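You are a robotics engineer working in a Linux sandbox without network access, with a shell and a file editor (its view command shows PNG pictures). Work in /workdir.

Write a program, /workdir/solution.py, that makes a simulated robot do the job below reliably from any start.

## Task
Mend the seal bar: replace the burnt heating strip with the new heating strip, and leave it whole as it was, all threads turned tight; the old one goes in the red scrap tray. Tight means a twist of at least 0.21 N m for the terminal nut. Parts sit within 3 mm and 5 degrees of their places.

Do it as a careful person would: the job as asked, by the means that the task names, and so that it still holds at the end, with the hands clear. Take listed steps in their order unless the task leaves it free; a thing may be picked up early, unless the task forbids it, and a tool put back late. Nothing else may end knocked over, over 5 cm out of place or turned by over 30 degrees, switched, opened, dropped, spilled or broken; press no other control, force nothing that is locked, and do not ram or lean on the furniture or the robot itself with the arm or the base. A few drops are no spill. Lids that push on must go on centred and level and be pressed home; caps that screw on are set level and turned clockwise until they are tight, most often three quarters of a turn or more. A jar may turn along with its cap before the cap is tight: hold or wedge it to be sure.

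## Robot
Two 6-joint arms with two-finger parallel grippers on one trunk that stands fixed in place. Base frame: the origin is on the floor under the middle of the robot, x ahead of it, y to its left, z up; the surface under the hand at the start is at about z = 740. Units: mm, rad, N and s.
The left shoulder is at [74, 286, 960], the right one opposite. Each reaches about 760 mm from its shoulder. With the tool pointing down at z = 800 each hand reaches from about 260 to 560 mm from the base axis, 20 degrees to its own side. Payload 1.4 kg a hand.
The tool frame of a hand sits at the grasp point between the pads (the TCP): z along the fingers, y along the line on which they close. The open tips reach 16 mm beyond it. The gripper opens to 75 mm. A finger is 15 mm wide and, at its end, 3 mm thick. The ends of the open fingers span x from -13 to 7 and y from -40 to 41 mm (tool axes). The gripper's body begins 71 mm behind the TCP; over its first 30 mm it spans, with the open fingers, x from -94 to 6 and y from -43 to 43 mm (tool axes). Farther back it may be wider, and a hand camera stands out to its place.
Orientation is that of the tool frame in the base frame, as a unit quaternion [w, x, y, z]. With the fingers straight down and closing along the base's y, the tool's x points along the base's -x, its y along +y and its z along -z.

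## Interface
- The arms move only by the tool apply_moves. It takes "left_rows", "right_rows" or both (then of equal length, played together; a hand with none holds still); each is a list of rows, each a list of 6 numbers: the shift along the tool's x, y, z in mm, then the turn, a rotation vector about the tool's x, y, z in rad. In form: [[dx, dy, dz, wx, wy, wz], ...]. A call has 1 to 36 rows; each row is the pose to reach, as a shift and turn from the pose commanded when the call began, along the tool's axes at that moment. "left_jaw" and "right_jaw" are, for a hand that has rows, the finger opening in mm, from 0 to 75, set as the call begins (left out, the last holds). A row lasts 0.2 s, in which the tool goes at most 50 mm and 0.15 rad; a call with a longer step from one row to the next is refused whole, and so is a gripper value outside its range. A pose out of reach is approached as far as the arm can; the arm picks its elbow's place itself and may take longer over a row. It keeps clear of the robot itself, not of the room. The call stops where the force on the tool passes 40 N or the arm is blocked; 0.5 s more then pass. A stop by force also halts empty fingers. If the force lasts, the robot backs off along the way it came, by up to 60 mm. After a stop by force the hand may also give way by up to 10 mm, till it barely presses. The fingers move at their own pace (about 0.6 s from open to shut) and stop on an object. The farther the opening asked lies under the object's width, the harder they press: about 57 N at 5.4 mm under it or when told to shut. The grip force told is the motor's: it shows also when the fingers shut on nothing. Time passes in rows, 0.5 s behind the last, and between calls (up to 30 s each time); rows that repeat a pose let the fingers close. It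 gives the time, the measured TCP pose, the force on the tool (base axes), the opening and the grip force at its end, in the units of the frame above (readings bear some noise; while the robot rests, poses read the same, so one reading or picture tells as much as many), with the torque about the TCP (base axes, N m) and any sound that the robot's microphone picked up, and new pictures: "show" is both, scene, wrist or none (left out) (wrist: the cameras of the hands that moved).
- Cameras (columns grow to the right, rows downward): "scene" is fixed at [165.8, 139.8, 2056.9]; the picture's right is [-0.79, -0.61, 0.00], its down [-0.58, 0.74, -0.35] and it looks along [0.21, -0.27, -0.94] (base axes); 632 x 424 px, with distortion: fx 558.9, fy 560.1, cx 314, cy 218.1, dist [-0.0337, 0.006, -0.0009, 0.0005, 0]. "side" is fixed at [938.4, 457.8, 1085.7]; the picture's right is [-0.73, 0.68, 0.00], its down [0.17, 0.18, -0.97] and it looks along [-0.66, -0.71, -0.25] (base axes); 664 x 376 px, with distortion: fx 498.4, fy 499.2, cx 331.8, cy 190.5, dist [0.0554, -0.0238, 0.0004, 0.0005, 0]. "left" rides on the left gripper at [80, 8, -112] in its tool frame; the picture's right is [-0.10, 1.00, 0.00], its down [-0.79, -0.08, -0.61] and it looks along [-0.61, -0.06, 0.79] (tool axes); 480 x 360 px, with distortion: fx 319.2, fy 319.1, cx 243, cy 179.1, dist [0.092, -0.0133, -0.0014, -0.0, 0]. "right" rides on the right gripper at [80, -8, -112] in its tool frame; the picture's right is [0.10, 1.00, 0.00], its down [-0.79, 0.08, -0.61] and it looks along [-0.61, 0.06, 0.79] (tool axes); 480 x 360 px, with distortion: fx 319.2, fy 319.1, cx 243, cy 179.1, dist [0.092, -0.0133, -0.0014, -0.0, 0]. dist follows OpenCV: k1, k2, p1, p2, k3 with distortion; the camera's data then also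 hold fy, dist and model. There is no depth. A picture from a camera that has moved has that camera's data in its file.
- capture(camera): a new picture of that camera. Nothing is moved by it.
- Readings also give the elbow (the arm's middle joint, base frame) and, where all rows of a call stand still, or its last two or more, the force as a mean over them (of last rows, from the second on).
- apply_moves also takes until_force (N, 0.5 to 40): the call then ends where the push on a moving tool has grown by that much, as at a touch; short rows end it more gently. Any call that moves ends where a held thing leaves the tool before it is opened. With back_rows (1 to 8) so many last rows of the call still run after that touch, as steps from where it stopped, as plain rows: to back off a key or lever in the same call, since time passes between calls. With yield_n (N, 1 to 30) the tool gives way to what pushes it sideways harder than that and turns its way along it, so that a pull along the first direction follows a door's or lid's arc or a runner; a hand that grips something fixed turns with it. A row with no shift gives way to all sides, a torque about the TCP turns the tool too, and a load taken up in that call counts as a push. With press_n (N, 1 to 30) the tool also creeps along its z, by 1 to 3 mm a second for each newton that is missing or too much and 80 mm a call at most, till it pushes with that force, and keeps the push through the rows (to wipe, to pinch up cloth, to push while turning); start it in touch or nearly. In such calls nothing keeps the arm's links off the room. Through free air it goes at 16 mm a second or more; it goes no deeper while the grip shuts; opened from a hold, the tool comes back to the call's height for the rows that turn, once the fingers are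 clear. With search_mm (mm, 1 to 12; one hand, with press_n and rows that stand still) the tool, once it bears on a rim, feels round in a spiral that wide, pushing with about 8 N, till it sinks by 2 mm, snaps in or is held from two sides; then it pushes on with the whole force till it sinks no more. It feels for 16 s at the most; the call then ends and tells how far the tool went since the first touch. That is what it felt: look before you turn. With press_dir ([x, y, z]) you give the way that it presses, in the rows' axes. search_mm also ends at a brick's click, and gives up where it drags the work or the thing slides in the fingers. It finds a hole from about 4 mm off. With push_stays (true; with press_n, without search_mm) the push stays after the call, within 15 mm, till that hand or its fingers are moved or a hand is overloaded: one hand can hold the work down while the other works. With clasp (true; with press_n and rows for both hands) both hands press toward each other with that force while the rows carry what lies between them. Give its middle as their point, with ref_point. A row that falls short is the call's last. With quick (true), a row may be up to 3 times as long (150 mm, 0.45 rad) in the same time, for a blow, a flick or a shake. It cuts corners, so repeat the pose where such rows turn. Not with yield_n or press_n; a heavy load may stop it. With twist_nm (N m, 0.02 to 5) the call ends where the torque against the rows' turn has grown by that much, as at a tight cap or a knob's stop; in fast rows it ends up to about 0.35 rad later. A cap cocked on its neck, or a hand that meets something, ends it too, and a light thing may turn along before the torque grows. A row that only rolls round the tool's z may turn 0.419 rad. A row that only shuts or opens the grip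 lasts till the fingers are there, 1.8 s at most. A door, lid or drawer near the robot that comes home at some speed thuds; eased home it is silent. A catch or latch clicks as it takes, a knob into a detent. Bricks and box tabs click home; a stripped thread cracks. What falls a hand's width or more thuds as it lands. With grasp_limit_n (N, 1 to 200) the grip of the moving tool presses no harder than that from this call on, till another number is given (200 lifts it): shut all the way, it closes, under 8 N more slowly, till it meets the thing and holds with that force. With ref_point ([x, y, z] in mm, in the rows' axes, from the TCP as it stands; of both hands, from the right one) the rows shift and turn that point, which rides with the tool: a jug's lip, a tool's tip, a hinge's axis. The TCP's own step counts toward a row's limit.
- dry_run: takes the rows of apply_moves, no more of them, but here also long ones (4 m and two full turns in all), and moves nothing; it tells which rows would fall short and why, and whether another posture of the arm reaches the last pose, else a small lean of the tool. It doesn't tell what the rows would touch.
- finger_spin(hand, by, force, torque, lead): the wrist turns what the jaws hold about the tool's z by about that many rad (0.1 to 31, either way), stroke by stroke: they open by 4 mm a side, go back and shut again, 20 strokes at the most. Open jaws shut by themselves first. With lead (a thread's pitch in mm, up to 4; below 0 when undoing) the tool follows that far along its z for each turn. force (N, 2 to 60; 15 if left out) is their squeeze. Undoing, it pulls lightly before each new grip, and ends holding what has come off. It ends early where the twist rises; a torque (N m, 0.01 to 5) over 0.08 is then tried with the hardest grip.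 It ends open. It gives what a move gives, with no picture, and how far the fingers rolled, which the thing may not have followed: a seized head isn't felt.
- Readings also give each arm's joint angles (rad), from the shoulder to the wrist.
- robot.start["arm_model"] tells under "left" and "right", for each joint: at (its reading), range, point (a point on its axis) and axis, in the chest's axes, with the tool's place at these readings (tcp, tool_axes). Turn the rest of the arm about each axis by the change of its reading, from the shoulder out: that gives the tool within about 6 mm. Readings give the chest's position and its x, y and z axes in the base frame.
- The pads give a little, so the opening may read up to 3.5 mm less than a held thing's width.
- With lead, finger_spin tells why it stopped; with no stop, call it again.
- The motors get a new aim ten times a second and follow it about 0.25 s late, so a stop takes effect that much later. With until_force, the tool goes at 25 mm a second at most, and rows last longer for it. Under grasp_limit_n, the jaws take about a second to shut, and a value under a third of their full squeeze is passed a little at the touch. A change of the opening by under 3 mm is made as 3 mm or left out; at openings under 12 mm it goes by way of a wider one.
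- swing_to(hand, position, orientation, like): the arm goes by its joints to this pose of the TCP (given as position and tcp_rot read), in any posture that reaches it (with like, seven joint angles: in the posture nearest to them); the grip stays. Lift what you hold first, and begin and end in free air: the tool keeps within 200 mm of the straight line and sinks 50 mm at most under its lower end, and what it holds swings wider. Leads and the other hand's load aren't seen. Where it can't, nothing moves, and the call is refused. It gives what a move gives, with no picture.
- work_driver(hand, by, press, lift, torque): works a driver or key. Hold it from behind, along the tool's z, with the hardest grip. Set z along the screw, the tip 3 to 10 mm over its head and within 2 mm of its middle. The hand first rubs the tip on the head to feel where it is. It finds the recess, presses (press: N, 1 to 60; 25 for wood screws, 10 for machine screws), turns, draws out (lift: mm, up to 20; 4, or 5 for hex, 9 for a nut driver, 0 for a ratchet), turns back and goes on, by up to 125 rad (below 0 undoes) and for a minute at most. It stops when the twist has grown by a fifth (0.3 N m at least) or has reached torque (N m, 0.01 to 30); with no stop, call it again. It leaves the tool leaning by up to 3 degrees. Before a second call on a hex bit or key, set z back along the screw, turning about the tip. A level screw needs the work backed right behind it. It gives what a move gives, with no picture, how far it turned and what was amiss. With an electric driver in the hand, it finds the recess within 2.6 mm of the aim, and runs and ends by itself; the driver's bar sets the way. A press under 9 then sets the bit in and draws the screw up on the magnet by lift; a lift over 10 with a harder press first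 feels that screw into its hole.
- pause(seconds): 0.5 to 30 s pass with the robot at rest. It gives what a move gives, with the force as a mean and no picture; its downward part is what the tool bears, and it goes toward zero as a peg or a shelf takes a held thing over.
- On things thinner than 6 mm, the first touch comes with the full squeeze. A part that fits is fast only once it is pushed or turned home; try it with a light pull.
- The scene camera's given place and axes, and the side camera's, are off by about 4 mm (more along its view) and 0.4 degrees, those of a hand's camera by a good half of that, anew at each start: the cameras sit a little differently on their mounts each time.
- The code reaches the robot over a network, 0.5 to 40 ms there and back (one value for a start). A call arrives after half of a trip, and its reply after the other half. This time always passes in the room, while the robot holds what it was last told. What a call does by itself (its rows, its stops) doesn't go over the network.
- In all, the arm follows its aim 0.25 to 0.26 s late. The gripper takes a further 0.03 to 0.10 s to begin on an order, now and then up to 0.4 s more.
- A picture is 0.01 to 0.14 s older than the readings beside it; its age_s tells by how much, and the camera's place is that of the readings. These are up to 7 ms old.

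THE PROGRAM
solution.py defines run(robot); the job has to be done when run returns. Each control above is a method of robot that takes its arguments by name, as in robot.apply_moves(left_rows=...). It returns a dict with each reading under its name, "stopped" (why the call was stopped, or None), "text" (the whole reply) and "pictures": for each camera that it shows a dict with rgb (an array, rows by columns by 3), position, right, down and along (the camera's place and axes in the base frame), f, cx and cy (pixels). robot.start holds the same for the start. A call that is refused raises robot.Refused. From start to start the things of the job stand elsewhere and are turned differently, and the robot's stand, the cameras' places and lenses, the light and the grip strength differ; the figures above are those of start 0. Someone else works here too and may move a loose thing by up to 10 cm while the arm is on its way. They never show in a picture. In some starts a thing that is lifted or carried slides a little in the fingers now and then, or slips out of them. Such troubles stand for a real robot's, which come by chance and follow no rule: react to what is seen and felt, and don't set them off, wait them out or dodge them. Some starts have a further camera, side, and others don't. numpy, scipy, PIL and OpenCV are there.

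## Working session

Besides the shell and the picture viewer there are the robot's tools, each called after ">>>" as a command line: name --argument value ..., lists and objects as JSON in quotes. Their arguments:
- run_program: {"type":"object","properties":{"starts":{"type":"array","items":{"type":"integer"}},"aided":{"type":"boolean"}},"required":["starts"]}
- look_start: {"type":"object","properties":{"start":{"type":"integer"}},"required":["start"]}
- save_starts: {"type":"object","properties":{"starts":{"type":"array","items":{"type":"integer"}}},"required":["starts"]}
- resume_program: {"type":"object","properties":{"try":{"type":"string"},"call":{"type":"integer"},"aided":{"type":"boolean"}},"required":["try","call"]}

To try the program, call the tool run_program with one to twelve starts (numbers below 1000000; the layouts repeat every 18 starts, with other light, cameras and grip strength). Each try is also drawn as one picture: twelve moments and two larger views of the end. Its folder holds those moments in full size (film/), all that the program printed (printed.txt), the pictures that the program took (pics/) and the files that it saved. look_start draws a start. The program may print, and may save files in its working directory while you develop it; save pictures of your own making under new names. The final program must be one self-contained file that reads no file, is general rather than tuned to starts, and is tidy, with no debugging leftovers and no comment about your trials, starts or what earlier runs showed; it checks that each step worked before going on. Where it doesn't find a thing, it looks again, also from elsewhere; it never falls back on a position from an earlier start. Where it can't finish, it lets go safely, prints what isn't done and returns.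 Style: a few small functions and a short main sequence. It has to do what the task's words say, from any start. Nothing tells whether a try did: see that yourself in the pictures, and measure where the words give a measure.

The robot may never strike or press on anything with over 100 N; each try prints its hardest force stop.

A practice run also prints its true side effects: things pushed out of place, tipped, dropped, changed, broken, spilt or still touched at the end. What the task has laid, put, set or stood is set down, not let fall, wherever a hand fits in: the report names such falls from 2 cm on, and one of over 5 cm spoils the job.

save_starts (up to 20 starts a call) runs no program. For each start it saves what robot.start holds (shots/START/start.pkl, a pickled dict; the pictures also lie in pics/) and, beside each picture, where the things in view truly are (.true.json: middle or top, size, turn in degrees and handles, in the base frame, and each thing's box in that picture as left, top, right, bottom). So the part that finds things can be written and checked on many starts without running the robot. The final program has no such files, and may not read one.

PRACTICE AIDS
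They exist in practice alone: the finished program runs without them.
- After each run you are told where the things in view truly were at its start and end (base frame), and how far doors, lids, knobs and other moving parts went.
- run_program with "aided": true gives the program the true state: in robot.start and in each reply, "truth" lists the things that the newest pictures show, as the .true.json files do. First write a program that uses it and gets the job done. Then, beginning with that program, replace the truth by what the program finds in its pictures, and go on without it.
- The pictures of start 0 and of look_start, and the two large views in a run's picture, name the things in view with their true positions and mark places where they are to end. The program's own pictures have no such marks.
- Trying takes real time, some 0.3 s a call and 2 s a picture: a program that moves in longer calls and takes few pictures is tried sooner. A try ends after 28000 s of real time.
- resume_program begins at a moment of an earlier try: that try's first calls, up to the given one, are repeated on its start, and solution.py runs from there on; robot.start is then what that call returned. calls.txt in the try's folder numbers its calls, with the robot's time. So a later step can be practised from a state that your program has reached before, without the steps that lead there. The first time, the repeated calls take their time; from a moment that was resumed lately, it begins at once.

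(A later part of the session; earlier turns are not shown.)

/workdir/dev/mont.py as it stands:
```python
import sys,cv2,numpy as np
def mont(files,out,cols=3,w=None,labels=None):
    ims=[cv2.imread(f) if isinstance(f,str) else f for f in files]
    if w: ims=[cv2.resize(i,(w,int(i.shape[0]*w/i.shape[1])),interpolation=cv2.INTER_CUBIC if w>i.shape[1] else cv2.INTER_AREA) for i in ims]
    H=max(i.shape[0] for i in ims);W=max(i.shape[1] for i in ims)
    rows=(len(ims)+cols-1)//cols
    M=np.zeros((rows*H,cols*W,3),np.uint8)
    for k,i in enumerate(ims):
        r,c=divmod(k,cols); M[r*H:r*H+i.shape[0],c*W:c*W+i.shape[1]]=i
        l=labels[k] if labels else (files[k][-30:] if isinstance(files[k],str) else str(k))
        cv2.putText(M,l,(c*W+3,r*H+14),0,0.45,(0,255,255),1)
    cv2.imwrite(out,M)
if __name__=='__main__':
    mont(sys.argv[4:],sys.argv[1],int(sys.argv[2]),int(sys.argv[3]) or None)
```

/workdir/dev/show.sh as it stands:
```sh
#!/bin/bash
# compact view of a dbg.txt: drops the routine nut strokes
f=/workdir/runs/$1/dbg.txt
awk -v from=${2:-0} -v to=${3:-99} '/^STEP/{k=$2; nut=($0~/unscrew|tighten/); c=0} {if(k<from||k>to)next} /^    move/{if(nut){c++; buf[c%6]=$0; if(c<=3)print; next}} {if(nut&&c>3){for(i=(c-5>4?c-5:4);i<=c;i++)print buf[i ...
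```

>>> run_program --starts '[36,37,39,41,42,46,48,51]' --aided true

```text
start 36: the program ran to its end; ended at 1116 s after 476 calls; force stops 0; side effects: none; picture: runs/031_start36/film.png
truly, at the start (base frame, mm): new heating strip middle [526.0, -239.0, 756.0], turned -132.0 degrees; non-stick cover middle [439.0, -206.0, 775.0], turned -135.0 degrees; end clamp middle [546.0, -99.0, 787.0], turned -135.0 degrees; end clamp middle [333.0, -312.0, 787.0], turned 45.0 degrees; terminal nut middle [551.0, -94.0, 802.0], turned -135.0 degrees; terminal nut middle [327.0, -318.0, 802.0], turned -135.0 degrees; burnt heating strip middle [439.0, -206.0, 778.0], turned -135.0 degrees; scrap top [377.0, -72.0, 744.0], turned -139.0 degrees; seal bar middle [439.0, -206.0, 775.0], turned -135.0 degrees; red scrap tray middle [377.0, -72.0, 752.0], turned -139.0 degrees; strip rest middle [544.0, -256.0, 747.0], turned -132.0 degrees; leaflet middle [582.0, -495.0, 873.0], turned -142.0 degrees; figure six type block middle [81.0, -503.0, 761.0], turned -135.0 degrees; dash type block middle [35.0, -456.0, 761.0], turned -135.0 degrees; figure eight type block middle [128.0, -549.0, 761.0], turned -135.0 degrees; figure seven type block middle [175.0, -596.0, 761.0], turned -135.0 degrees
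truly, at the end (base frame, mm): new heating strip middle [440.0, -206.0, 778.0], turned -135.0 degrees; non-stick cover middle [441.0, -206.0, 775.0], turned -135.0 degrees; end clamp middle [546.0, -99.0, 787.0], turned -136.0 degrees; end clamp middle [333.0, -312.0, 787.0], turned 43.0 degrees; terminal nut middle [551.0, -94.0, 802.0], turned 141.0 degrees; terminal nut middle [327.0, -317.0, 802.0], turned 139.0 degrees; burnt heating strip middle [378.0, -74.0, 746.0], turned -138.0 degrees; scrap top [379.0, -74.0, 744.0], turned -139.0 degrees; figure six type block middle [81.0, -503.0, 761.0], turned -135.0 degrees; slash type block middle [46.0, -538.0, 761.0], turned -135.0 degrees; dash type block middle [35.0, -456.0, 761.0], turned -135.0 degrees; figure eight type block middle [128.0, -549.0, 761.0], turned -135.0 degrees; slash type block middle [-1.0, -491.0, 761.0], turned -135.0 degrees; figure two type block middle [93.0, -585.0, 761.0], turned -135.0 degrees; type tray middle [87.0, -544.0, 746.0], turned -135.0 degrees; figure seven type block middle [175.0, -596.0, 761.0], turned -135.0 degrees
the clamp has turned under the nut

start 37: the program ran to its end; ended at 510 s after 192 calls; force stops 0; side effects: sb burnt is still touched; picture: runs/031_start37/film.png
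truly, at the start (base frame, mm): new heating strip middle [451.0, -179.0, 756.0], turned -130.0 degrees; non-stick cover middle [439.0, -64.0, 775.0], turned -135.0 degrees; end clamp middle [546.0, 42.0, 787.0], turned -135.0 degrees; end clamp middle [333.0, -171.0, 787.0], turned 45.0 degrees; terminal nut middle [551.0, 47.0, 802.0], turned -135.0 degrees; terminal nut middle [327.0, -176.0, 802.0], turned -135.0 degrees; burnt heating strip middle [439.0, -64.0, 778.0], turned -135.0 degrees; scrap top [342.0, 28.0, 744.0], turned -135.0 degrees; red scrap tray middle [342.0, 28.0, 752.0], turned -135.0 degrees; seal bar middle [439.0, -64.0, 775.0], turned -135.0 degrees; strip rest middle [470.0, -195.0, 747.0], turned -130.0 degrees; leaflet middle [641.0, -307.0, 873.0], turned -131.0 degrees; figure seven type block middle [175.0, -455.0, 761.0], turned -135.0 degrees; type tray middle [87.0, -402.0, 746.0], turned -135.0 degrees
truly, at the end (base frame, mm): new heating strip middle [450.0, -177.0, 756.0], turned -131.0 degrees; non-stick cover middle [485.0, -210.0, 762.0], turned -131.0 degrees; end clamp middle [600.0, -46.0, 747.0], turned -137.0 degrees; end clamp middle [282.0, -246.0, 747.0], turned 46.0 degrees; terminal nut middle [545.0, 138.0, 748.0], turned -140.0 degrees; terminal nut middle [306.0, -339.0, 748.0], turned 153.0 degrees; burnt heating strip middle [340.0, 34.0, 825.0], turned -135.0 degrees; scrap top [342.0, 28.0, 744.0], turned -135.0 degrees; red scrap tray middle [342.0, 28.0, 752.0], turned -135.0 degrees; seal bar middle [439.0, -64.0, 775.0], turned -135.0 degrees; strip rest middle [467.0, -192.0, 747.0], turned -132.0 degrees; leaflet middle [641.0, -307.0, 873.0], turned -131.0 degrees
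the right arm cannot reach its goal
the right arm cannot reach its goal
the right arm cannot reach its goal
the right arm cannot reach its goal
the right arm cannot reach its goal
the right arm cannot reach its goal
FAILED Mishap('giving up after 6 attempts')

start 39: the program ran to its end; ended at 1114 s after 468 calls; force stops 0; side effects: none; picture: runs/031_start39/film.png
truly, at the start (base frame, mm): new heating strip middle [423.0, -275.0, 756.0], turned -139.0 degrees; non-stick cover middle [368.0, -206.0, 775.0], turned -135.0 degrees; end clamp middle [475.0, -99.0, 787.0], turned -135.0 degrees; end clamp middle [262.0, -312.0, 787.0], turned 45.0 degrees; terminal nut middle [480.0, -94.0, 802.0], turned -135.0 degrees; terminal nut middle [257.0, -317.0, 802.0], turned -135.0 degrees; scrap top [294.0, -117.0, 744.0], turned -142.0 degrees; red scrap tray middle [294.0, -117.0, 752.0], turned -142.0 degrees; seal bar middle [368.0, -206.0, 775.0], turned -135.0 degrees; strip rest middle [440.0, -294.0, 747.0], turned -139.0 degrees; leaflet middle [585.0, -421.0, 873.0], turned -137.0 degrees; figure six type block middle [11.0, -503.0, 761.0], turned -135.0 degrees; figure seven type block middle [104.0, -596.0, 761.0], turned -135.0 degrees; type tray middle [16.0, -544.0, 746.0], turned -135.0 degrees
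truly, at the end (base frame, mm): new heating strip middle [368.0, -206.0, 778.0], turned -135.0 degrees; non-stick cover middle [368.0, -207.0, 775.0], turned -135.0 degrees; end clamp middle [474.0, -100.0, 787.0], turned -135.0 degrees; end clamp middle [261.0, -313.0, 787.0], turned 44.0 degrees; terminal nut middle [480.0, -95.0, 802.0], turned 142.0 degrees; terminal nut middle [256.0, -317.0, 802.0], turned 130.0 degrees; burnt heating strip middle [296.0, -115.0, 746.0], turned -142.0 degrees; scrap top [294.0, -117.0, 744.0], turned -142.0 degrees; figure six type block middle [11.0, -503.0, 761.0], turned -135.0 degrees; figure eight type block middle [57.0, -549.0, 761.0], turned -135.0 degrees; slash type block middle [-25.0, -538.0, 761.0], turned -135.0 degrees; figure two type block middle [22.0, -585.0, 761.0], turned -135.0 degrees; figure seven type block middle [104.0, -596.0, 761.0], turned -135.0 degrees; type tray middle [16.0, -544.0, 746.0], turned -135.0 degrees; slash type block middle [-71.0, -491.0, 761.0], turned -135.0 degrees; figure four type block middle [69.0, -631.0, 761.0], turned -135.0 degrees
the clamp has turned under the nut

start 41: the program ran to its end; ended at 504 s after 196 calls; force stops 0; side effects: sb burnt is still touched; picture: runs/031_start41/film.png
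truly, at the start (base frame, mm): new heating strip middle [436.0, 104.0, 756.0], turned -92.0 degrees; non-stick cover middle [356.0, 115.0, 775.0], turned -90.0 degrees; end clamp middle [356.0, 265.0, 787.0], turned -90.0 degrees; end clamp middle [356.0, -35.0, 787.0], turned 90.0 degrees; terminal nut middle [356.0, 273.0, 802.0], turned -90.0 degrees; terminal nut middle [356.0, -43.0, 802.0], turned -90.0 degrees; burnt heating strip middle [356.0, 115.0, 778.0], turned -90.0 degrees; scrap top [238.0, -4.0, 744.0], turned -79.0 degrees; figure six type block middle [313.0, -348.0, 761.0], turned -90.0 degrees; slash type block middle [313.0, -398.0, 761.0], turned -90.0 degrees; slash type block middle [247.0, -398.0, 761.0], turned -90.0 degrees; dash type block middle [247.0, -348.0, 761.0], turned -90.0 degrees; figure two type block middle [379.0, -398.0, 761.0], turned -90.0 degrees; figure eight type block middle [379.0, -348.0, 761.0], turned -90.0 degrees; type tray middle [346.0, -373.0, 746.0], turned -90.0 degrees; figure four type block middle [445.0, -398.0, 761.0], turned -90.0 degrees
truly, at the end (base frame, mm): new heating strip middle [436.0, 104.0, 756.0], turned -92.0 degrees; non-stick cover middle [486.0, 104.0, 762.0], turned -91.0 degrees; end clamp middle [275.0, 226.0, 747.0], turned -45.0 degrees; end clamp middle [422.0, -127.0, 747.0], turned 45.0 degrees; terminal nut middle [421.0, 344.0, 748.0], turned -135.0 degrees; terminal nut middle [358.0, -132.0, 748.0], turned -122.0 degrees; burnt heating strip middle [243.0, -8.0, 833.0], turned -79.0 degrees; scrap top [238.0, -4.0, 744.0], turned -79.0 degrees; red scrap tray middle [238.0, -4.0, 752.0], turned -79.0 degrees; seal bar middle [355.0, 115.0, 775.0], turned -90.0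 degrees; strip rest middle [461.0, 104.0, 747.0], turned -92.0 degrees; dash type block middle [247.0, -348.0, 761.0], turned -90.0 degrees; figure six type block middle [313.0, -348.0, 761.0], turned -90.0 degrees; figure eight type block middle [379.0, -348.0, 761.0], turned -90.0 degrees; type tray middle [346.0, -373.0, 746.0], turned -90.0 degrees; slash type block middle [247.0, -398.0, 761.0], turned -90.0 degrees
the right arm cannot reach its goal
the right arm cannot reach its goal
the right arm cannot reach its goal
the right arm cannot reach its goal
the right arm cannot reach its goal
the right arm cannot reach its goal
FAILED Mishap('giving up after 6 attempts')

start 42: the program ran to its end; ended at 1143 s after 519 calls; force stops 0; side effects: none; picture: runs/031_start42/film.png
truly, at the start (base frame, mm): new heating strip middle [537.0, -245.0, 756.0], turned -132.0 degrees; non-stick cover middle [510.0, -135.0, 775.0], turned -135.0 degrees; end clamp middle [616.0, -29.0, 787.0], turned -135.0 degrees; end clamp middle [403.0, -242.0, 787.0], turned 45.0 degrees; terminal nut middle [622.0, -23.0, 802.0], turned -135.0 degrees; terminal nut middle [398.0, -247.0, 802.0], turned -135.0 degrees; scrap top [457.0, 7.0, 744.0], turned -137.0 degrees; seal bar middle [510.0, -135.0, 775.0], turned -135.0 degrees; red scrap tray middle [457.0, 7.0, 752.0], turned -137.0 degrees; strip rest middle [556.0, -261.0, 747.0], turned -132.0 degrees; type tray middle [158.0, -473.0, 746.0], turned -135.0 degrees; figure four type block middle [210.0, -561.0, 761.0], turned -135.0 degrees
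truly, at the end (base frame, mm): new heating strip middle [510.0, -135.0, 778.0], turned -135.0 degrees; non-stick cover middle [510.0, -136.0, 775.0], turned -135.0 degrees; end clamp middle [617.0, -29.0, 787.0], turned -136.0 degrees; end clamp middle [403.0, -242.0, 787.0], turned 45.0 degrees; terminal nut middle [622.0, -24.0, 802.0], turned 34.0 degrees; terminal nut middle [398.0, -246.0, 802.0], turned 175.0 degrees; burnt heating strip middle [456.0, 8.0, 746.0], turned -136.0 degrees; scrap top [453.0, 11.0, 744.0], turned -137.0 degrees; slash type block middle [117.0, -467.0, 761.0], turned -135.0 degrees; figure two type block middle [163.0, -514.0, 761.0], turned -135.0 degrees; figure six type block middle [152.0, -432.0, 761.0], turned -135.0 degrees; figure eight type block middle [199.0, -479.0, 761.0], turned -135.0 degrees; type tray middle [158.0, -473.0, 746.0], turned -135.0 degrees; figure four type block middle [210.0, -561.0, 761.0], turned -135.0 degrees; figure seven type block middle [245.0, -525.0, 761.0], turned -135.0 degrees; type holder middle [-28.0, -658.0, 761.0], turned -135.0 degrees
the clamp has turned under the nut

start 46: the program ran to its end; ended at 532 s after 220 calls; force stops 0; side effects: sb bar is still touched; picture: runs/031_start46/film.png
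truly, at the start (base frame, mm): new heating strip middle [484.0, 62.0, 756.0], turned -90.0 degrees; non-stick cover middle [406.0, -35.0, 775.0], turned -90.0 degrees; end clamp middle [406.0, 116.0, 787.0], turned -90.0 degrees; end clamp middle [406.0, -185.0, 787.0], turned 90.0 degrees; terminal nut middle [406.0, 123.0, 802.0], turned -90.0 degrees; terminal nut middle [406.0, -193.0, 802.0], turned -90.0 degrees; burnt heating strip middle [406.0, -35.0, 778.0], turned -90.0 degrees; scrap top [296.0, -75.0, 744.0], turned -90.0 degrees; red scrap tray middle [296.0, -75.0, 752.0], turned -90.0 degrees; seal bar middle [406.0, -35.0, 775.0], turned -90.0 degrees; strip rest middle [509.0, 61.0, 747.0], turned -90.0 degrees; dash type block middle [297.0, -498.0, 761.0], turned -90.0 degrees; figure six type block middle [363.0, -498.0, 761.0], turned -90.0 degrees; figure eight type block middle [429.0, -498.0, 761.0], turned -90.0 degrees; leaflet middle [721.0, -131.0, 873.0], turned -95.0 degrees
truly, at the end (base frame, mm): new heating strip middle [484.0, 62.0, 756.0], turned -90.0 degrees; non-stick cover middle [404.0, -35.0, 775.0], turned -90.0 degrees; end clamp middle [311.0, 168.0, 747.0], turned -45.0 degrees; end clamp middle [494.0, -187.0, 747.0], turned 0.0 degrees; terminal nut middle [395.0, 200.0, 748.0], turned -102.0 degrees; terminal nut middle [400.0, -276.0, 748.0], turned -169.0 degrees; burnt heating strip middle [405.0, -35.0, 778.0], turned -90.0 degrees; scrap top [296.0, -75.0, 744.0], turned -90.0 degrees; strip rest middle [509.0, 61.0, 747.0], turned -90.0 degrees; seal bar middle [406.0, -35.0, 775.0], turned -90.0 degrees; red scrap tray middle [296.0, -75.0, 752.0], turned -90.0 degrees; dash type block middle [297.0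, -498.0, 761.0], turned -90.0 degrees; slash type block middle [297.0, -548.0, 761.0], turned -90.0 degrees; frame nut middle [266.0, -635.0, 748.0], turned 90.0 degrees; figure six type block middle [363.0, -498.0, 761.0], turned -90.0 degrees; slash type block middle [363.0, -548.0, 761.0], turned -90.0 degrees
the fingers missed the cover
the fingers missed the cover
the fingers missed the cover
the fingers missed the cover
the fingers missed the cover
the fingers missed the cover
FAILED Mishap('giving up after 6 attempts')

start 48: the program ran to its end; ended at 1097 s after 352 calls; force stops 0; side effects: sb cover is still touched; picture: runs/031_start48/film.png
truly, at the start (base frame, mm): new heating strip middle [603.0, 47.0, 756.0], turned -78.0 degrees; non-stick cover middle [506.0, -35.0, 775.0], turned -90.0 degrees; end clamp middle [506.0, 115.0, 787.0], turned -90.0 degrees; end clamp middle [506.0, -185.0, 787.0], turned 90.0 degrees; terminal nut middle [506.0, 123.0, 802.0], turned -90.0 degrees; terminal nut middle [506.0, -193.0, 802.0], turned -90.0 degrees; scrap top [370.0, -81.0, 744.0], turned -90.0 degrees; dash type block middle [397.0, -498.0, 761.0], turned -90.0 degrees; slash type block middle [397.0, -548.0, 761.0], turned -90.0 degrees; figure six type block middle [463.0, -498.0, 761.0], turned -90.0 degrees; slash type block middle [463.0, -548.0, 761.0], turned -90.0 degrees; frame nut middle [366.0, -635.0, 748.0], turned 90.0 degrees; type tray middle [496.0, -523.0, 746.0], turned -90.0 degrees; figure eight type block middle [529.0, -498.0, 761.0], turned -90.0 degrees; figure two type block middle [529.0, -548.0, 761.0], turned -90.0 degrees; figure seven type block middle [595.0, -498.0, 761.0], turned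 -90.0 degrees
truly, at the end (base frame, mm): new heating strip middle [603.0, 47.0, 756.0], turned -78.0 degrees; non-stick cover middle [505.0, -36.0, 835.0], turned -90.0 degrees; end clamp middle [430.0, 170.0, 747.0], turned 0.0 degrees; end clamp middle [465.0, -310.0, 747.0], turned 1.0 degrees; terminal nut middle [510.0, 198.0, 748.0], turned 127.0 degrees; terminal nut middle [516.0, -276.0, 748.0], turned -122.0 degrees; burnt heating strip middle [505.0, -35.0, 778.0], turned -90.0 degrees; scrap top [370.0, -81.0, 744.0], turned -90.0 degrees; seal bar middle [505.0, -35.0, 775.0], turned -90.0 degrees; strip rest middle [628.0, 52.0, 747.0], turned -78.0 degrees; red scrap tray middle [370.0, -81.0, 752.0], turned -90.0 degrees; leaflet middle [841.0, -29.0, 873.0], turned -92.0 degrees; dash type block middle [397.0, -498.0, 761.0], turned -90.0 degrees; slash type block middle [397.0, -548.0, 761.0], turned -90.0 degrees; frame nut middle [366.0, -635.0, 748.0], turned 90.0 degrees; figure six type block middle [463.0, -498.0, 761.0], turned -90.0 degrees
the end clamp is not seen at its place
the end clamp is not seen at its place
the end clamp is not seen at its place
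the left arm cannot reach its goal
the left arm cannot reach its goal
the left arm cannot reach its goal
the left arm cannot reach its goal
the left arm cannot reach its goal
the left arm cannot reach its goal
FAILED Mishap('giving up after 6 attempts')

start 51: the program ran to its end; ended at 538 s after 211 calls; force stops 0; side effects: sb burnt is still touched; picture: runs/031_start51/film.png
truly, at the start (base frame, mm): new heating strip middle [596.0, -240.0, 756.0], turned -127.0 degrees; non-stick cover middle [474.0, -171.0, 775.0], turned -135.0 degrees; end clamp middle [581.0, -64.0, 787.0], turned -135.0 degrees; end clamp middle [368.0, -277.0, 787.0], turned 45.0 degrees; terminal nut middle [586.0, -59.0, 802.0], turned -135.0 degrees; terminal nut middle [363.0, -282.0, 802.0], turned -135.0 degrees; burnt heating strip middle [474.0, -171.0, 778.0], turned -135.0 degrees; scrap top [456.0, -1.0, 744.0], turned -130.0 degrees; red scrap tray middle [456.0, -1.0, 752.0], turned -130.0 degrees; seal bar middle [474.0, -171.0, 775.0], turned -135.0 degrees; figure six type block middle [117.0, -467.0, 761.0], turned -135.0 degrees; figure eight type block middle [163.0, -514.0, 761.0], turned -135.0 degrees; strip rest middle [616.0, -255.0, 747.0], turned -127.0 degrees
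truly, at the end (base frame, mm): new heating strip middle [596.0, -240.0, 756.0], turned -127.0 degrees; non-stick cover middle [634.0, -268.0, 762.0], turned -126.0 degrees; end clamp middle [433.0, -387.0, 747.0], turned 180.0 degrees; end clamp middle [296.0, -239.0, 747.0], turned -1.0 degrees; terminal nut middle [290.0, -179.0, 748.0], turned 166.0 degrees; terminal nut middle [613.0, -144.0, 748.0], turned 74.0 degrees; burnt heating strip middle [454.0, 1.0, 830.0], turned -129.0 degrees; scrap top [456.0, -1.0, 744.0], turned -130.0 degrees; red scrap tray middle [456.0, -1.0, 752.0], turned -130.0 degrees; seal bar middle [474.0, -170.0, 775.0], turned -135.0 degrees; strip rest middle [616.0, -254.0, 747.0], turned -127.0 degrees
stopped in row 3 (right hand): the held thing left the tool; the commanded pose is now the measured one
the terminal nut is not seen at its place
the right arm cannot reach its goal
the right arm cannot reach its goal
the right arm cannot reach its goal
the right arm cannot reach its goal
the right arm cannot reach its goal
the right arm cannot reach its goal
FAILED Mishap('giving up after 6 attempts')
```

```bash
cd /workdir/dev; for s in 37 41 51; do echo == $s; ./show.sh 031_start$s 8 8 220 | head -22; done
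```

```text
== 37
STEP 8 scrap the burnt strip n=181 t=0
  plan 0.1s right lean 0 grip [-41.2   0.   11.7] to [335.1  28.8 745. ] 44
  look 184  | jig 0.85 arm(-0.6 0.8 -0.2|0.2 0.1 0.0) | seal bar 0.71 -0.1 0.0 0.0 -0.0° | burnt str 0.85 -0.3 -0.5 0.0 0.0°
  look 186  | jig 0.89 arm(0.0 -0.3 -0.2|-0.1 0.0 -0.2) | burnt str 0.87 -0.7 -0.1 0.0 0.1°
    move 187 r (-0.6 -0.2 -0.9|-0.1 0.2 0.2) F [1.6 0.1 0.2] M -0.02 jaw 30.1
    move 188 r  F [ 0.3 -0.3  1.1] M 0.01 jaw 12.9
    move 189 r (-0.0 0.2 -2.9|-0.2 0.2 0.0) F [ 0.2  0.  -1.7] M 0.00 jaw 12.9
  look 190  | jig 0.96 arm(0.2 -0.3 -0.1|-0.1 -0.1 -0.1) | seal bar 0.91 0.0 -0.2 0.0 -0.0° | load 0.86 0.86 (0.0 0.0 0.1|-0.0 0.0 0.4) at [-1.1  0.1 86.7]
  search scrap tray 0.48 [335.5  29.9 740. ] -136.1
  MISHAP 192 the right arm cannot reach its goal track<move<goto<put<transfer
  MISHAP 192 the right arm cannot reach its goal track<move<goto<put<free_hands
  MISHAP 192 the right arm cannot reach its goal track<move<goto<put<free_hands
  MISHAP 192 the right arm cannot reach its goal track<move<goto<put<free_hands
  MISHAP 192 the right arm cannot reach its goal track<move<goto<put<free_hands
  MISHAP 192 the right arm cannot reach its goal track<move<goto<put<free_hands
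  MISHAP 192 giving up after 6 attempts persist
Traceback (most recent call last):
  File "/workdir/dev/dbg.py", line 124, in go
    B.persist(step,*parts)
    ~~~~~~~~~^^^^^^^^^^^^^
  File "/workdir/dev/main.py", line 1065, in persist
    raise Mishap(f"giving up after {ATTEMPTS} attempts")
== 41
STEP 8 scrap the burnt strip n=185 t=0
  plan 0.1s right lean 30 grip [-45.6   0.   10.7] to [238.1  -3.4 745. ] 101
  look 188  | jig 0.79 arm(-1.9 -0.3 -1.2|-0.1 0.4 0.1) | seal bar 0.46 | burnt str 0.93 -1.2 0.1 0.0 -0.2°
  look 190  | jig 0.77 arm(0.2 -0.1 -0.1|-0.0 -0.1 0.1) | seal bar 0.51 0.1 -0.1 0.0 0.1° | burnt str 0.91 -0.0 -0.1 0.0 -0.1°
    move 191 r (0.3 -0.9 -0.4|-0.1 -0.0 -0.2) F [-0.3 -0.2  1.6] M -0.03 jaw 29.9
    move 192 r  F [-0.2 -0.1  1.1] M -0.01 jaw 13.0
    move 193 r (-1.2 -0.2 -2.3|-0.1 0.3 0.3) F [-0.4 -0.2 -2.2] M 0.02 jaw 13.0
  look 194  | jig 0.95 arm(-0.3 -0.2 -0.4|-0.1 0.1 -0.1) | load 0.76 0.78 (-0.2 0.0 -0.1|-0.1 0.1 -0.1) at [-0.3  1.2 87.4]
  search scrap tray 0.55 [238.1  -2.  740. ] -78.8
  MISHAP 196 the right arm cannot reach its goal track<move<goto<put<transfer
  MISHAP 196 the right arm cannot reach its goal track<move<goto<put<free_hands
  MISHAP 196 the right arm cannot reach its goal track<move<goto<put<free_hands
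  MISHAP 196 the right arm cannot reach its goal track<move<goto<put<free_hands
  MISHAP 196 the right arm cannot reach its goal track<move<goto<put<free_hands
  MISHAP 196 the right arm cannot reach its goal track<move<goto<put<free_hands
  MISHAP 196 giving up after 6 attempts persist
Traceback (most recent call last):
  File "/workdir/dev/dbg.py", line 124, in go
    B.persist(step,*parts)
    ~~~~~~~~~^^^^^^^^^^^^^
  File "/workdir/dev/main.py", line 1065, in persist
    raise Mishap(f"giving up after {ATTEMPTS} attempts")
== 51
STEP 8 scrap the burnt strip n=200 t=0
  plan 0.0s right lean 12 grip [-43.    0.   11.4] to [463.3  -8.9 745. ] 51
  look 203  | jig 0.78 arm(-1.3 1.1 -0.9|0.2 0.3 0.2) | seal bar 0.45 | burnt str 0.91 -0.1 0.4 0.0 0.2°
  look 205  | jig 0.87 arm(1.2 -1.0 0.2|-0.1 -0.2 -0.4) | seal bar 0.79 -0.1 -0.0 0.0 0.0° | burnt str 0.93 0.0 0.0 0.0 -0.1°
    move 206 r (-0.5 0.1 -1.0|-0.0 -0.0 0.3) F [0.  0.2 1.8] M -0.03 jaw 30.0
    move 207 r  F [-1.7 -1.   0.6] M -0.02 jaw 12.9
    move 208 r (-1.3 -0.5 -1.4|-0.3 0.5 -0.1) F [ 2.9  0.7 -2.3] M 0.01 jaw 12.9
  look 209  | jig 0.95 arm(-0.2 -0.3 -0.5|-0.1 0.0 0.1) | load 0.84 0.84 (0.1 0.1 0.2|0.1 0.0 0.5) at [-1.6  1.  87.3]
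  search scrap tray 0.45 [488.9  23.6 740. ] -129.5
  MISHAP 211 the right arm cannot reach its goal track<move<goto<put<transfer
  MISHAP 211 the right arm cannot reach its goal track<move<goto<put<free_hands
  MISHAP 211 the right arm cannot reach its goal track<move<goto<put<free_hands
  MISHAP 211 the right arm cannot reach its goal track<move<goto<put<free_hands
  MISHAP 211 the right arm cannot reach its goal track<move<goto<put<free_hands
  MISHAP 211 the right arm cannot reach its goal track<move<goto<put<free_hands
  MISHAP 211 giving up after 6 attempts persist
Traceback (most recent call last):
  File "/workdir/dev/dbg.py", line 124, in go
    B.persist(step,*parts)
    ~~~~~~~~~^^^^^^^^^^^^^
  File "/workdir/dev/main.py", line 1065, in persist
    raise Mishap(f"giving up after {ATTEMPTS} attempts")
```

```bash
cd /workdir/dev && echo == 46; ./show.sh 031_start46 7 7 220 | head -32; echo == 48;  ./show.sh 031_start48 6 7 220 | head -90
```

```text
== 46
STEP 7 take off the cover n=169 t=0
  plan 0.0s left lean 12 grip [-123.     0.    18.4] to [525.2  59.9 754. ] -91
  look 174  | jig 0.38 | cover 0.65 0.9 0.1 -0.0 0.3°
  look 176  | jig 0.35 | cover 0.78 -0.6 -1.6 0.0 -0.0°
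    move 177 l (-1.1 0.3 -0.8|-0.0 0.1 -0.2) F [-0.3  0.4  0.4] M 0.00 jaw 38.2
    move 178 l  F [-0.2  0.9  1.1] M -0.03 jaw 31.6
  MISHAP 178 the fingers missed the cover take<transfer<park_cover<persist
    move 179 l  F [-1.5  1.5  0.6] M -0.06 jaw 44.5
  plan 0.0s left lean 12 grip [-123.     0.    18.4] to [525.2  59.9 754. ] -91
  look 182  | jig 0.41 | cover 0.65 0.9 0.4 -0.0 0.0°
  look 184  | jig 0.34 | cover 0.72 -0.8 -1.0 0.0 -0.0°
    move 185 l (-0.1 -0.0 -0.1|0.0 0.2 -0.1) F [ 0.2 -0.3  1.3] M -0.01 jaw 37.4
    move 186 l  F [ 1.  -0.4  3.2] M -0.01 jaw 31.6
  MISHAP 186 the fingers missed the cover take<transfer<park_cover<persist
    move 187 l  F [0.5 0.6 1.3] M -0.02 jaw 44.5
  plan 0.0s left lean 12 grip [-123.     0.    18.4] to [525.2  59.9 754. ] -91
  fingers 0.87 (0.1 0.0 -0.2|0.0 0.0 -0.0)
  look 190  | jig 0.69 arm(-7.4 1.2 5.4|1.8 0.5 -1.3) | seal bar 0.70 -0.8 -1.1 0.0 -0.1°
  look 192  | jig 0.21 | cover 0.59 -0.3 -0.6 0.0 0.2°
  look 194  | jig 0.30 | cover 0.72 -0.3 -1.0 0.0 -0.0°
    move 195 l (-1.3 1.3 -1.8|0.2 0.3 -0.0) F [-1.6  1.7  0.9] M -0.05 jaw 37.4
    move 196 l  F [-0.7  0.6  0.9] M -0.04 jaw 31.6
  MISHAP 196 the fingers missed the cover take<transfer<park_cover<persist
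    move 197 l  F [ 0.9 -0.8  0.4] M -0.03 jaw 44.5
  plan 0.1s left lean 12 grip [-123.     0.    18.4] to [525.2  59.9 754. ] -91
  look 200  | jig 0.24 | cover 0.66 0.4 1.1 0.0 0.1°
  look 202  | jig 0.31 | cover 0.75 -0.0 -0.3 0.0 -0.1°
    move 203 l (-0.3 0.1 -0.5|-0.1 -0.0 -0.2) F [0.3 0.2 0.4] M 0.04 jaw 37.4
    move 204 l  F [-0.5 -0.2  1.1] M 0.03 jaw 31.6
  MISHAP 204 the fingers missed the cover take<transfer<park_cover<persist
    move 205 l  F [-0.7  0.6  0.1] M 0.02 jaw 44.5
  plan 0.0s left lean 12 grip [-123.     0.    18.4] to [525.2  59.9 754. ] -91
== 48
STEP 6 take off a clamp n=322 t=0
  plan 0.1s right lean 0 grip [ 0.8  0.  18.7] to [ 450. -310.  740.] 0
  look 327  | jig 0.84 arm(0.5 -0.2 -0.5|0.2 0.1 -0.4) | seal bar 0.66 1.3 -0.6 0.0 -0.1° | end clamp 0.82 -0.2 -1.1 0.0 0.0°
  look 329  | jig 0.84 arm(-0.3 -0.0 0.3|0.1 0.1 0.1) | seal bar 0.70 0.9 -0.3 -0.0 0.0° | end clamp 0.78 0.0 -0.2 -0.0 -0.5°
    move 330 r (-1.6 -1.4 -1.3|-0.4 0.1 0.1) F [-2.5 -0.4  2. ] M 0.02 jaw 41.0
    move 331 r  F [-2.2 -0.5  1.5] M 0.07 jaw 25.2
    move 332 r (-1.9 -0.8 -3.4|-0.1 0.2 -0.1) F [ 0.   0.2 -2.3] M 0.01 jaw 25.2
  look 333  | jig 0.72 arm(-0.0 0.2 -0.5|0.1 0.1 0.0) | seal bar 0.71 0.8 -0.4 0.0 -0.3° | load 0.74 0.75 (0.0 0.0 0.4|0.0 0.2 0.1) at [-158.4    3.    85.7]
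  look 336  | jig 0.69 arm(1.3 0.1 0.6|0.1 -0.2 -0.2) | seal bar 0.60 -0.0 -0.3 0.0 0.0° | load 0.93 0.93 (-0.0 0.0 0.5|0.0 0.1 0.0)
    move 337 r (-0.7 -0.6 2.5|-0.1 0.0 0.1) F [0.2 0.7 2.7] M 0.00 jaw 25.2
  look 340  | jig 0.64 arm(-0.2 0.9 -0.1|0.2 0.0 0.1) | seal bar 0.61 -0.0 -0.3 -0.0 0.0° | end clamp 0.81 -1.7 -1.2 0.0 0.1°
  truth [('new heati', [603.0, 47.0, 756.0], -78.0, 0), ('non-stick', [506.0, -38.0, 775.0], -90.0, 0), ('end clamp', [430.0, 170.0, 747.0], 0.0, 0), ('end clamp', [465.0, -310.0, 747.0], 1.0, 0), ('terminal ', [510.0, 1
STEP 7 take off the cover n=340 t=0
  plan 0.0s left lean 45 grip [-127.9    0.    16.9] to [645.5  55.8 754. ] -79
  look 345  | jig 0.43 | cover 0.75 -0.2 -2.4 0.0 0.2°
  look 347  | jig 0.39 | cover 0.66 -0.0 -1.4 0.0 -0.1°
    move 348 l (-0.4 -1.0 -2.6|0.1 0.2 -0.1) F [ 2.3 -0.1  0.4] M -0.01 jaw 38.4
    move 349 l  F [0.9 0.2 0.3] M -0.06 jaw 21.1
    move 350 l (-0.8 1.2 -4.5|0.5 0.3 -0.2) F [-0.8  0.6 -2.7] M -0.01 jaw 21.1
  look 351  | jig 0.60 arm(0.6 0.6 -0.2|0.1 -0.3 -0.0) | seal bar 0.81 -0.2 -0.3 0.0 0.0° | load 0.62 0.61 (-0.6 -0.2 -0.2|-0.1 0.2 -0.2) at [141.8   0.8  86.1] far [-146.2   -0.1   82.4]
  MISHAP 351 the left arm cannot reach its goal track<move<goto<put<transfer
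  MISHAP 352 the left arm cannot reach its goal track<move<goto<put<free_hands
  MISHAP 352 the left arm cannot reach its goal track<move<goto<put<free_hands
  MISHAP 352 the left arm cannot reach its goal track<move<goto<put<free_hands
  MISHAP 352 the left arm cannot reach its goal track<move<goto<put<free_hands
  MISHAP 352 the left arm cannot reach its goal track<move<goto<put<free_hands
  MISHAP 352 giving up after 6 attempts persist
Traceback (most recent call last):
  File "/workdir/dev/dbg.py", line 124, in go
    B.persist(step,*parts)
    ~~~~~~~~~^^^^^^^^^^^^^
  File "/workdir/dev/main.py", line 1065, in persist
    raise Mishap(f"giving up after {ATTEMPTS} attempts")
main.Mishap: giving up after 6 attempts
```

```bash
cd /workdir/dev && echo == 48;  ./show.sh 031_start48 0 5 230 | grep -v "^    move" | head -90
```

```text
== 48
STEP 0 find the parts n=0 t=0
  search jig 0.83 [498.5 -36.1 740. ] 89.5
  search scrap tray 0.86 [362.5 -78.9 740. ] 89.3
  search new strip 0.80 [596.4  45.6 754. ] 101.6
  search strip rest 0.80 [621.   50.8 740. ] 101.4
  truth [('new heati', [603.0, 47.0, 756.0], -78.0, 0), ('non-stick', [506.0, -35.0, 775.0], -90.0, 0), ('end clamp', [506.0, 115.0, 787.0], -90.0, 0), ('end clamp', [506.0, -185.0, 787.0], 90.0, 0), ('terminal ', [506.0, 123.0, 8
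STEP 1 unscrew a nut n=3 t=0
  fingers 0.91 (-1.5 -0.0 -1.2|-0.0 -0.0 0.0)
  look 6  | jig 0.78 arm(-6.7 -2.7 3.4|2.7 -2.2 -3.8) | seal bar 0.78 0.2 -0.3 -0.0 -0.1°
  look 8  | jig 0.80 arm(0.7 -0.8 -1.4|-0.6 0.2 0.2) | seal bar 0.79 0.6 -0.3 0.0 0.1° | terminal  0.83 -0.1 0.7 -0.1 -0.0°
  look 10  | jig 0.81 arm(0.7 1.4 -2.0|-0.2 0.1 0.2) | seal bar 0.82 1.1 -0.8 0.0 0.1° | terminal  0.74 0.3 -0.2 -0.8 0.0°
  look 12  | jig 0.64 arm(2.5 2.7 -0.1|0.0 -0.4 -0.2) | seal bar 0.75 1.0 -0.9 0.0 0.1° | terminal  0.68 -0.3 -0.2 -0.7 0.0°
  look 14  | jig 0.58 arm(0.1 -0.1 -1.3|-0.1 0.2 0.1) | seal bar 0.77 0.8 -0.8 0.0 0.2° | terminal  0.62 -0.1 -0.4 -0.5 -0.0°
  face left lean 12 19
  MISHAP 52 the end clamp is not seen at its place look<nut_height<unscrew<persist
  look 52  | jig 0.81 arm(-0.4 -0.9 -0.1|-0.0 0.0 -0.3) | seal bar 0.84 0.9 0.5 0.0 0.1° | terminal  0.74 0.5 0.6 0.1 -0.0° | end clamp 0.20
  search end clamp 0.36 [389.2  95.9 780. ] 167.5
  search end clamp 0.34 [389.2  95.3 780. ] 167.6
  search end clamp 0.36 [389.2  95.9 780. ] 167.6
  MISHAP 61 the end clamp is not to be seen find<relocate<persist
  relocated end clamp [500.5 122.4 780. ] -90
  look 64  | jig 0.53 arm(0.7 0.7 0.5|0.1 -0.2 0.1) | seal bar 0.39 | terminal  0.80 0.3 0.2 -0.5 0.0°
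  look 66  | jig 0.71 arm(0.3 0.5 -0.7|0.2 -0.1 0.1) | seal bar 0.68 1.5 0.2 0.0 0.2° | terminal  0.77 -0.1 -0.6 -0.5 -0.0°
  look 68  | jig 0.53 arm(-0.2 0.4 -0.1|0.1 0.0 0.1) | seal bar 0.64 1.4 0.8 0.0 0.2° | terminal  0.68 -0.6 -0.5 -0.5 -0.0°
  look 70  | jig 0.49 arm(0.1 -0.1 -0.1|-0.0 -0.0 -0.0) | seal bar 0.52 1.3 -0.3 0.0 0.2° | terminal  0.68 0.1 -0.1 -1.3 -0.0°
  face left lean 12 19
  MISHAP 108 the end clamp is not seen at its place look<nut_height<unscrew<persist
  look 108  | jig 0.78 arm(-0.2 -0.2 -0.2|0.0 0.0 -0.2) | seal bar 0.75 1.2 0.1 0.0 0.1° | terminal  0.76 0.2 0.4 -0.3 -0.0° | end clamp 0.20
  search end clamp 0.36 [389.2  95.9 780. ] 167.5
  search end clamp 0.33 [389.1  95.6 780. ] 167.5
  search end clamp 0.35 [376.   99.4 780. ] -11.6
  MISHAP 117 the end clamp is not to be seen find<relocate<persist
  relocated end clamp [500.7 122.  780. ] -90
  fingers 0.89 (0.0 -0.0 -0.1|-0.0 0.0 0.0)
  look 120  | jig 0.70 arm(-3.8 -0.6 1.4|2.1 -1.9 -4.0) | seal bar 0.66 1.5 -0.6 0.0 -0.1°
  look 122  | jig 0.48 arm(-0.8 -2.6 0.7|-0.6 0.2 0.2) | seal bar 0.36 | terminal  0.78 -0.1 1.0 -0.3 0.0°
  look 124  | jig 0.65 arm(-0.7 -0.0 -0.7|0.1 0.1 -0.2) | seal bar 0.65 2.1 -0.3 0.0 0.1° | terminal  0.78 -0.0 -0.9 0.2 -0.0°
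  look 126  | jig 0.55 arm(1.8 1.6 -0.4|0.3 -0.3 0.2) | seal bar 0.72 1.9 0.2 0.0 0.2° | terminal  0.67 -0.2 -0.6 -0.3 0.0°
  look 128  | jig 0.54 arm(-0.5 0.1 -1.0|-0.0 0.2 -0.1) | seal bar 0.59 1.7 0.2 0.0 0.3° | terminal  0.65 0.0 -0.6 -0.7 0.0°
  face left lean 12 19
  MISHAP 166 the end clamp is not seen at its place look<nut_height<unscrew<persist
  look 166  | jig 0.80 arm(-0.6 -0.4 -0.7|0.1 0.1 -0.3) | seal bar 0.71 1.5 0.0 0.0 0.1° | terminal  0.74 0.1 0.8 0.3 0.0° | end clamp 0.25
  search end clamp 0.36 [389.3  96.1 780. ] 167.5
  search end clamp 0.35 [376.6  98.7 780. ] -11.6
  search end clamp 0.35 [389.3  95.8 780. ] 167.5
  MISHAP 175 the end clamp is not to be seen find<relocate<persist
  relocated end clamp [501.2 121.9 780. ] -90
  look 178  | jig 0.52 arm(-0.2 -0.6 -0.0|-0.1 0.0 -0.1) | seal bar 0.38 | terminal  0.78 0.1 0.5 -0.6 0.0°
  look 180  | jig 0.67 arm(0.0 -0.1 -1.1|0.0 0.0 0.0) | seal bar 0.65 2.3 -0.2 0.0 -0.1° | terminal  0.79 -0.2 -0.3 -1.2 0.0°
  look 182  | jig 0.53 arm(0.3 0.7 0.2|0.1 -0.1 0.1) | seal bar 0.72 2.2 0.0 0.0 0.1° | terminal  0.66 -0.3 -0.6 0.2 -0.0°
  look 184  | jig 0.51 arm(0.2 -0.1 -0.3|-0.0 -0.0 -0.0) | seal bar 0.55 1.9 0.2 0.0 0.1° | terminal  0.67 -0.1 -0.5 -0.4 -0.0°
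  face left lean 12 19
  look 222  | jig 0.75 arm(-0.9 -0.2 -0.5|0.0 0.2 -0.1) | seal bar 0.71 1.4 0.3 -0.0 -0.2° | terminal  0.75 0.1 0.9 0.7 0.0° | end clamp 0.76 0.2 -0.9 0.0 31.1°
  truth [('new heati', [603.0, 47.0, 756.0], -78.0, 0), ('non-stick', [507.0, -37.0, 775.0], -90.0, 0), ('end clamp', [511.0, 117.0, 787.0], -59.0, 0), ('end clamp', [507.0, -186.0, 787.0], 90.0, 0), ('terminal ', [507.0, 123.0, 8
STEP 2 lay it aside n=222 t=0
  plan 0.1s left lean 12 grip [-3.   0.  20.9] to [510. 200. 740.] 0
  look 224  | jig 0.71 arm(-0.2 -0.2 0.1|0.1 -0.0 0.1) | seal bar 0.70 1.7 0.1 0.0 -0.2° | terminal  0.78 0.2 0.2 -1.5 0.0°
  look 226  | jig 0.75 arm(0.3 -0.2 0.7|-0.0 -0.1 0.0) | seal bar 0.77 2.3 0.2 0.0 -0.1° | terminal  0.76 0.2 -0.3 -0.1 -0.0°
  look 230  | jig 0.74 arm(-0.1 0.8 0.4|-0.0 0.1 -0.0) | seal bar 0.74 2.5 0.3 0.0 0.0° | load 0.73 0.74 (-0.9 -0.3 0.1|-0.1 0.1 0.0) at [157.4   1.2  85.6]
  look 233  | jig 0.56 arm(0.8 2.1 0.2|0.1 -0.0 0.4) | seal bar 0.58 0.5 -0.3 0.0 -0.2° | load 0.77 0.73 (-1.1 -0.3 0.2|-0.1 0.2 0.0) at [239.   -6.6  26.5]
  look 237  | jig 0.56 arm(-1.3 -1.7 -1.1|-0.2 0.2 -0.1) | seal bar 0.53 0.4 -0.3 -0.0 -0.2° | terminal  0.68 -5.4 -2.8 0.0 0.0°
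  truth [('new heati', [603.0, 47.0, 756.0], -78.0, 0), ('non-stick', [507.0, -37.0, 775.0], -90.0, 0), ('end clamp', [511.0, 117.0, 787.0], -59.0, 0), ('end clamp', [507.0, -186.0, 787.0], 90.0, 0), ('terminal ', [510.0, 198.0, 7
STEP 3 unscrew a nut n=237 t=0
  fingers 0.90 (-1.2 0.1 3.2|-0.0 0.0 0.0)
  look 242  | jig 0.65 arm(-14.4 -4.8 -4.0|0.9 1.9 -5.1) | seal bar 0.79 1.9 -0.3 0.0 -0.4°
  look 244  | jig 0.79 arm(3.3 -2.7 1.9|-0.2 0.7 -0.1) | seal bar 0.81 1.4 0.3 0.0 -0.3° | terminal  0.76 -0.4 -0.6 -1.2 0.0°
  look 246  | jig 0.64 arm(-1.1 1.1 0.3|0.2 0.1 0.3) | seal bar 0.76 2.3 0.4 0.0 -0.4° | terminal  0.74 0.0 0.0 -0.5 -0.0°
  look 248  | jig 0.68 arm(-0.7 3.0 2.8|0.6 0.1 0.3) | seal bar 0.67 2.0 0.1 0.0 -0.2° | terminal  0.68 0.1 -0.5 0.7 0.0°
  look 250  | jig 0.71 arm(-0.0 0.1 0.4|0.2 0.0 0.0) | seal bar 0.70 1.7 0.2 0.0 -0.2° | terminal  0.69 0.1 -0.1 0.7 0.0°
  face right lean 12 19
  look 288  | jig 0.81 arm(-0.4 -0.3 -0.9|0.0 0.2 0.1) | seal bar 0.70 1.3 -0.7 0.0 -0.2° | terminal  0.73 -1.3 0.3 0.4 0.0° | end clamp 0.79 -0.6 1.4 0.0 0.3°
  truth [('new heati', [603.0, 47.0, 756.0], -78.0, 0), ('non-stick', [507.0, -37.0, 775.0], -90.0, 0), ('end clamp', [510.0, 117.0, 787.0], -59.0, 0), ('end clamp', [506.0, -186.0, 787.0], 90.0, 0), ('terminal ', [510.0, 198.0, 7
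STEP 4 lay it aside n=288 t=0
  plan 0.1s right lean 12 grip [-3.   0.  20.9] to [ 510. -280.  740.] 0
  look 291  | jig 0.77 arm(-1.0 0.1 0.7|0.1 0.2 -0.0) | seal bar 0.84 1.6 -0.7 0.0 -0.2° | terminal  0.79 -0.1 0.8 -1.6 0.0°
  look 293  | jig 0.76 arm(0.5 -0.5 0.9|0.0 -0.1 -0.3) | seal bar 0.81 1.8 -0.7 0.0 -0.1° | terminal  0.76 0.1 0.0 0.4 -0.0°
  look 297  | jig 0.79 arm(-0.4 0.1 -0.0|0.0 0.1 0.1) | seal bar 0.80 2.0 -0.7 0.0 -0.2° | load 0.72 0.72 (-0.8 0.2 0.3|0.0 0.1 -0.0) at [-158.     3.3   87.2]
  look 300  | jig 0.58 arm(1.1 -2.6 0.2|-0.2 -0.0 -0.5) | seal bar 0.72 -0.1 -0.8 -0.0 0.2° | load 0.75 0.74 (-0.8 0.2 0.3|0.0 0.1 -0.0)
  look 304  | jig 0.61 arm(-1.3 3.1 -1.3|0.5 0.3 0.3) | seal bar 0.60 0.1 -0.8 0.0 0.0° | terminal  0.60 -4.0 1.7 0.0 0.0°
  truth [('new heati', [603.0, 47.0, 756.0], -78.0, 0), ('non-stick', [507.0, -37.0, 775.0], -90.0, 0), ('end clamp', [510.0, 117.0, 787.0], -59.0, 0), ('end clamp', [506.0, -186.0, 787.0], 90.0, 0), ('terminal ', [510.0, 198.0, 7
STEP 5 take off a clamp n=304 t=0
  plan 0.0s left lean 12 grip [-1.   0.  18.4] to [420. 170. 740.] 0
  look 309  | jig 0.50 arm(0.1 0.1 -0.7|0.0 0.0 0.3) | seal bar 0.50 1.0 -0.0 0.0 0.1° | end clamp 0.69 0.3 0.7 0.0 -0.1°
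  look 311  | jig 0.54 arm(0.9 1.2 -0.5|0.2 -0.1 0.1) | seal bar 0.55 1.1 -0.1 0.0 0.2° | end clamp 0.68 0.2 0.2 0.0 -0.2°
  look 315  | jig 0.61 arm(-0.3 0.4 -0.7|0.1 0.1 0.0) | seal bar 0.62 1.0 -0.0 0.0 0.2° | load 0.92 0.91 (-0.8 -0.0 0.2|0.0 0.5 -0.0) at [156.1  -1.4  89.2]
  look 318  | jig 0.83 arm(0.9 -0.6 0.1|-0.0 -0.1 -0.0) | seal bar 0.90 2.6 -0.0 0.0 -0.0° | load 0.91 0.90 (-0.7 -0.0 0.3|-0.0 0.1 -0.0)
  look 322  | jig 0.81 arm(-0.4 0.3 0.2|-0.1 0.0 0.0) | seal bar 0.81 2.3 -0.6 -0.0 0.1° | end clamp 0.88 -1.1 0.7 0.0 -0.4°
  truth [('new heati', [603.0, 47.0, 756.0], -78.0, 0), ('non-stick', [506.0, -38.0, 775.0], -90.0, 0), ('end clamp', [430.0, 170.0, 747.0], 0.0, 0), ('end clamp', [506.0, -187.0, 787.0], 90.0, 0), ('terminal ', [510.0, 198.0, 748
```

```bash
cd /workdir/dev && python3 mont.py /workdir/view/m.png 2 800 /workdir/runs/031_start46/ov_17[46].jpg /workdir/runs/031_start48/ov_34[57].jpg
```

```text
(no output)
```

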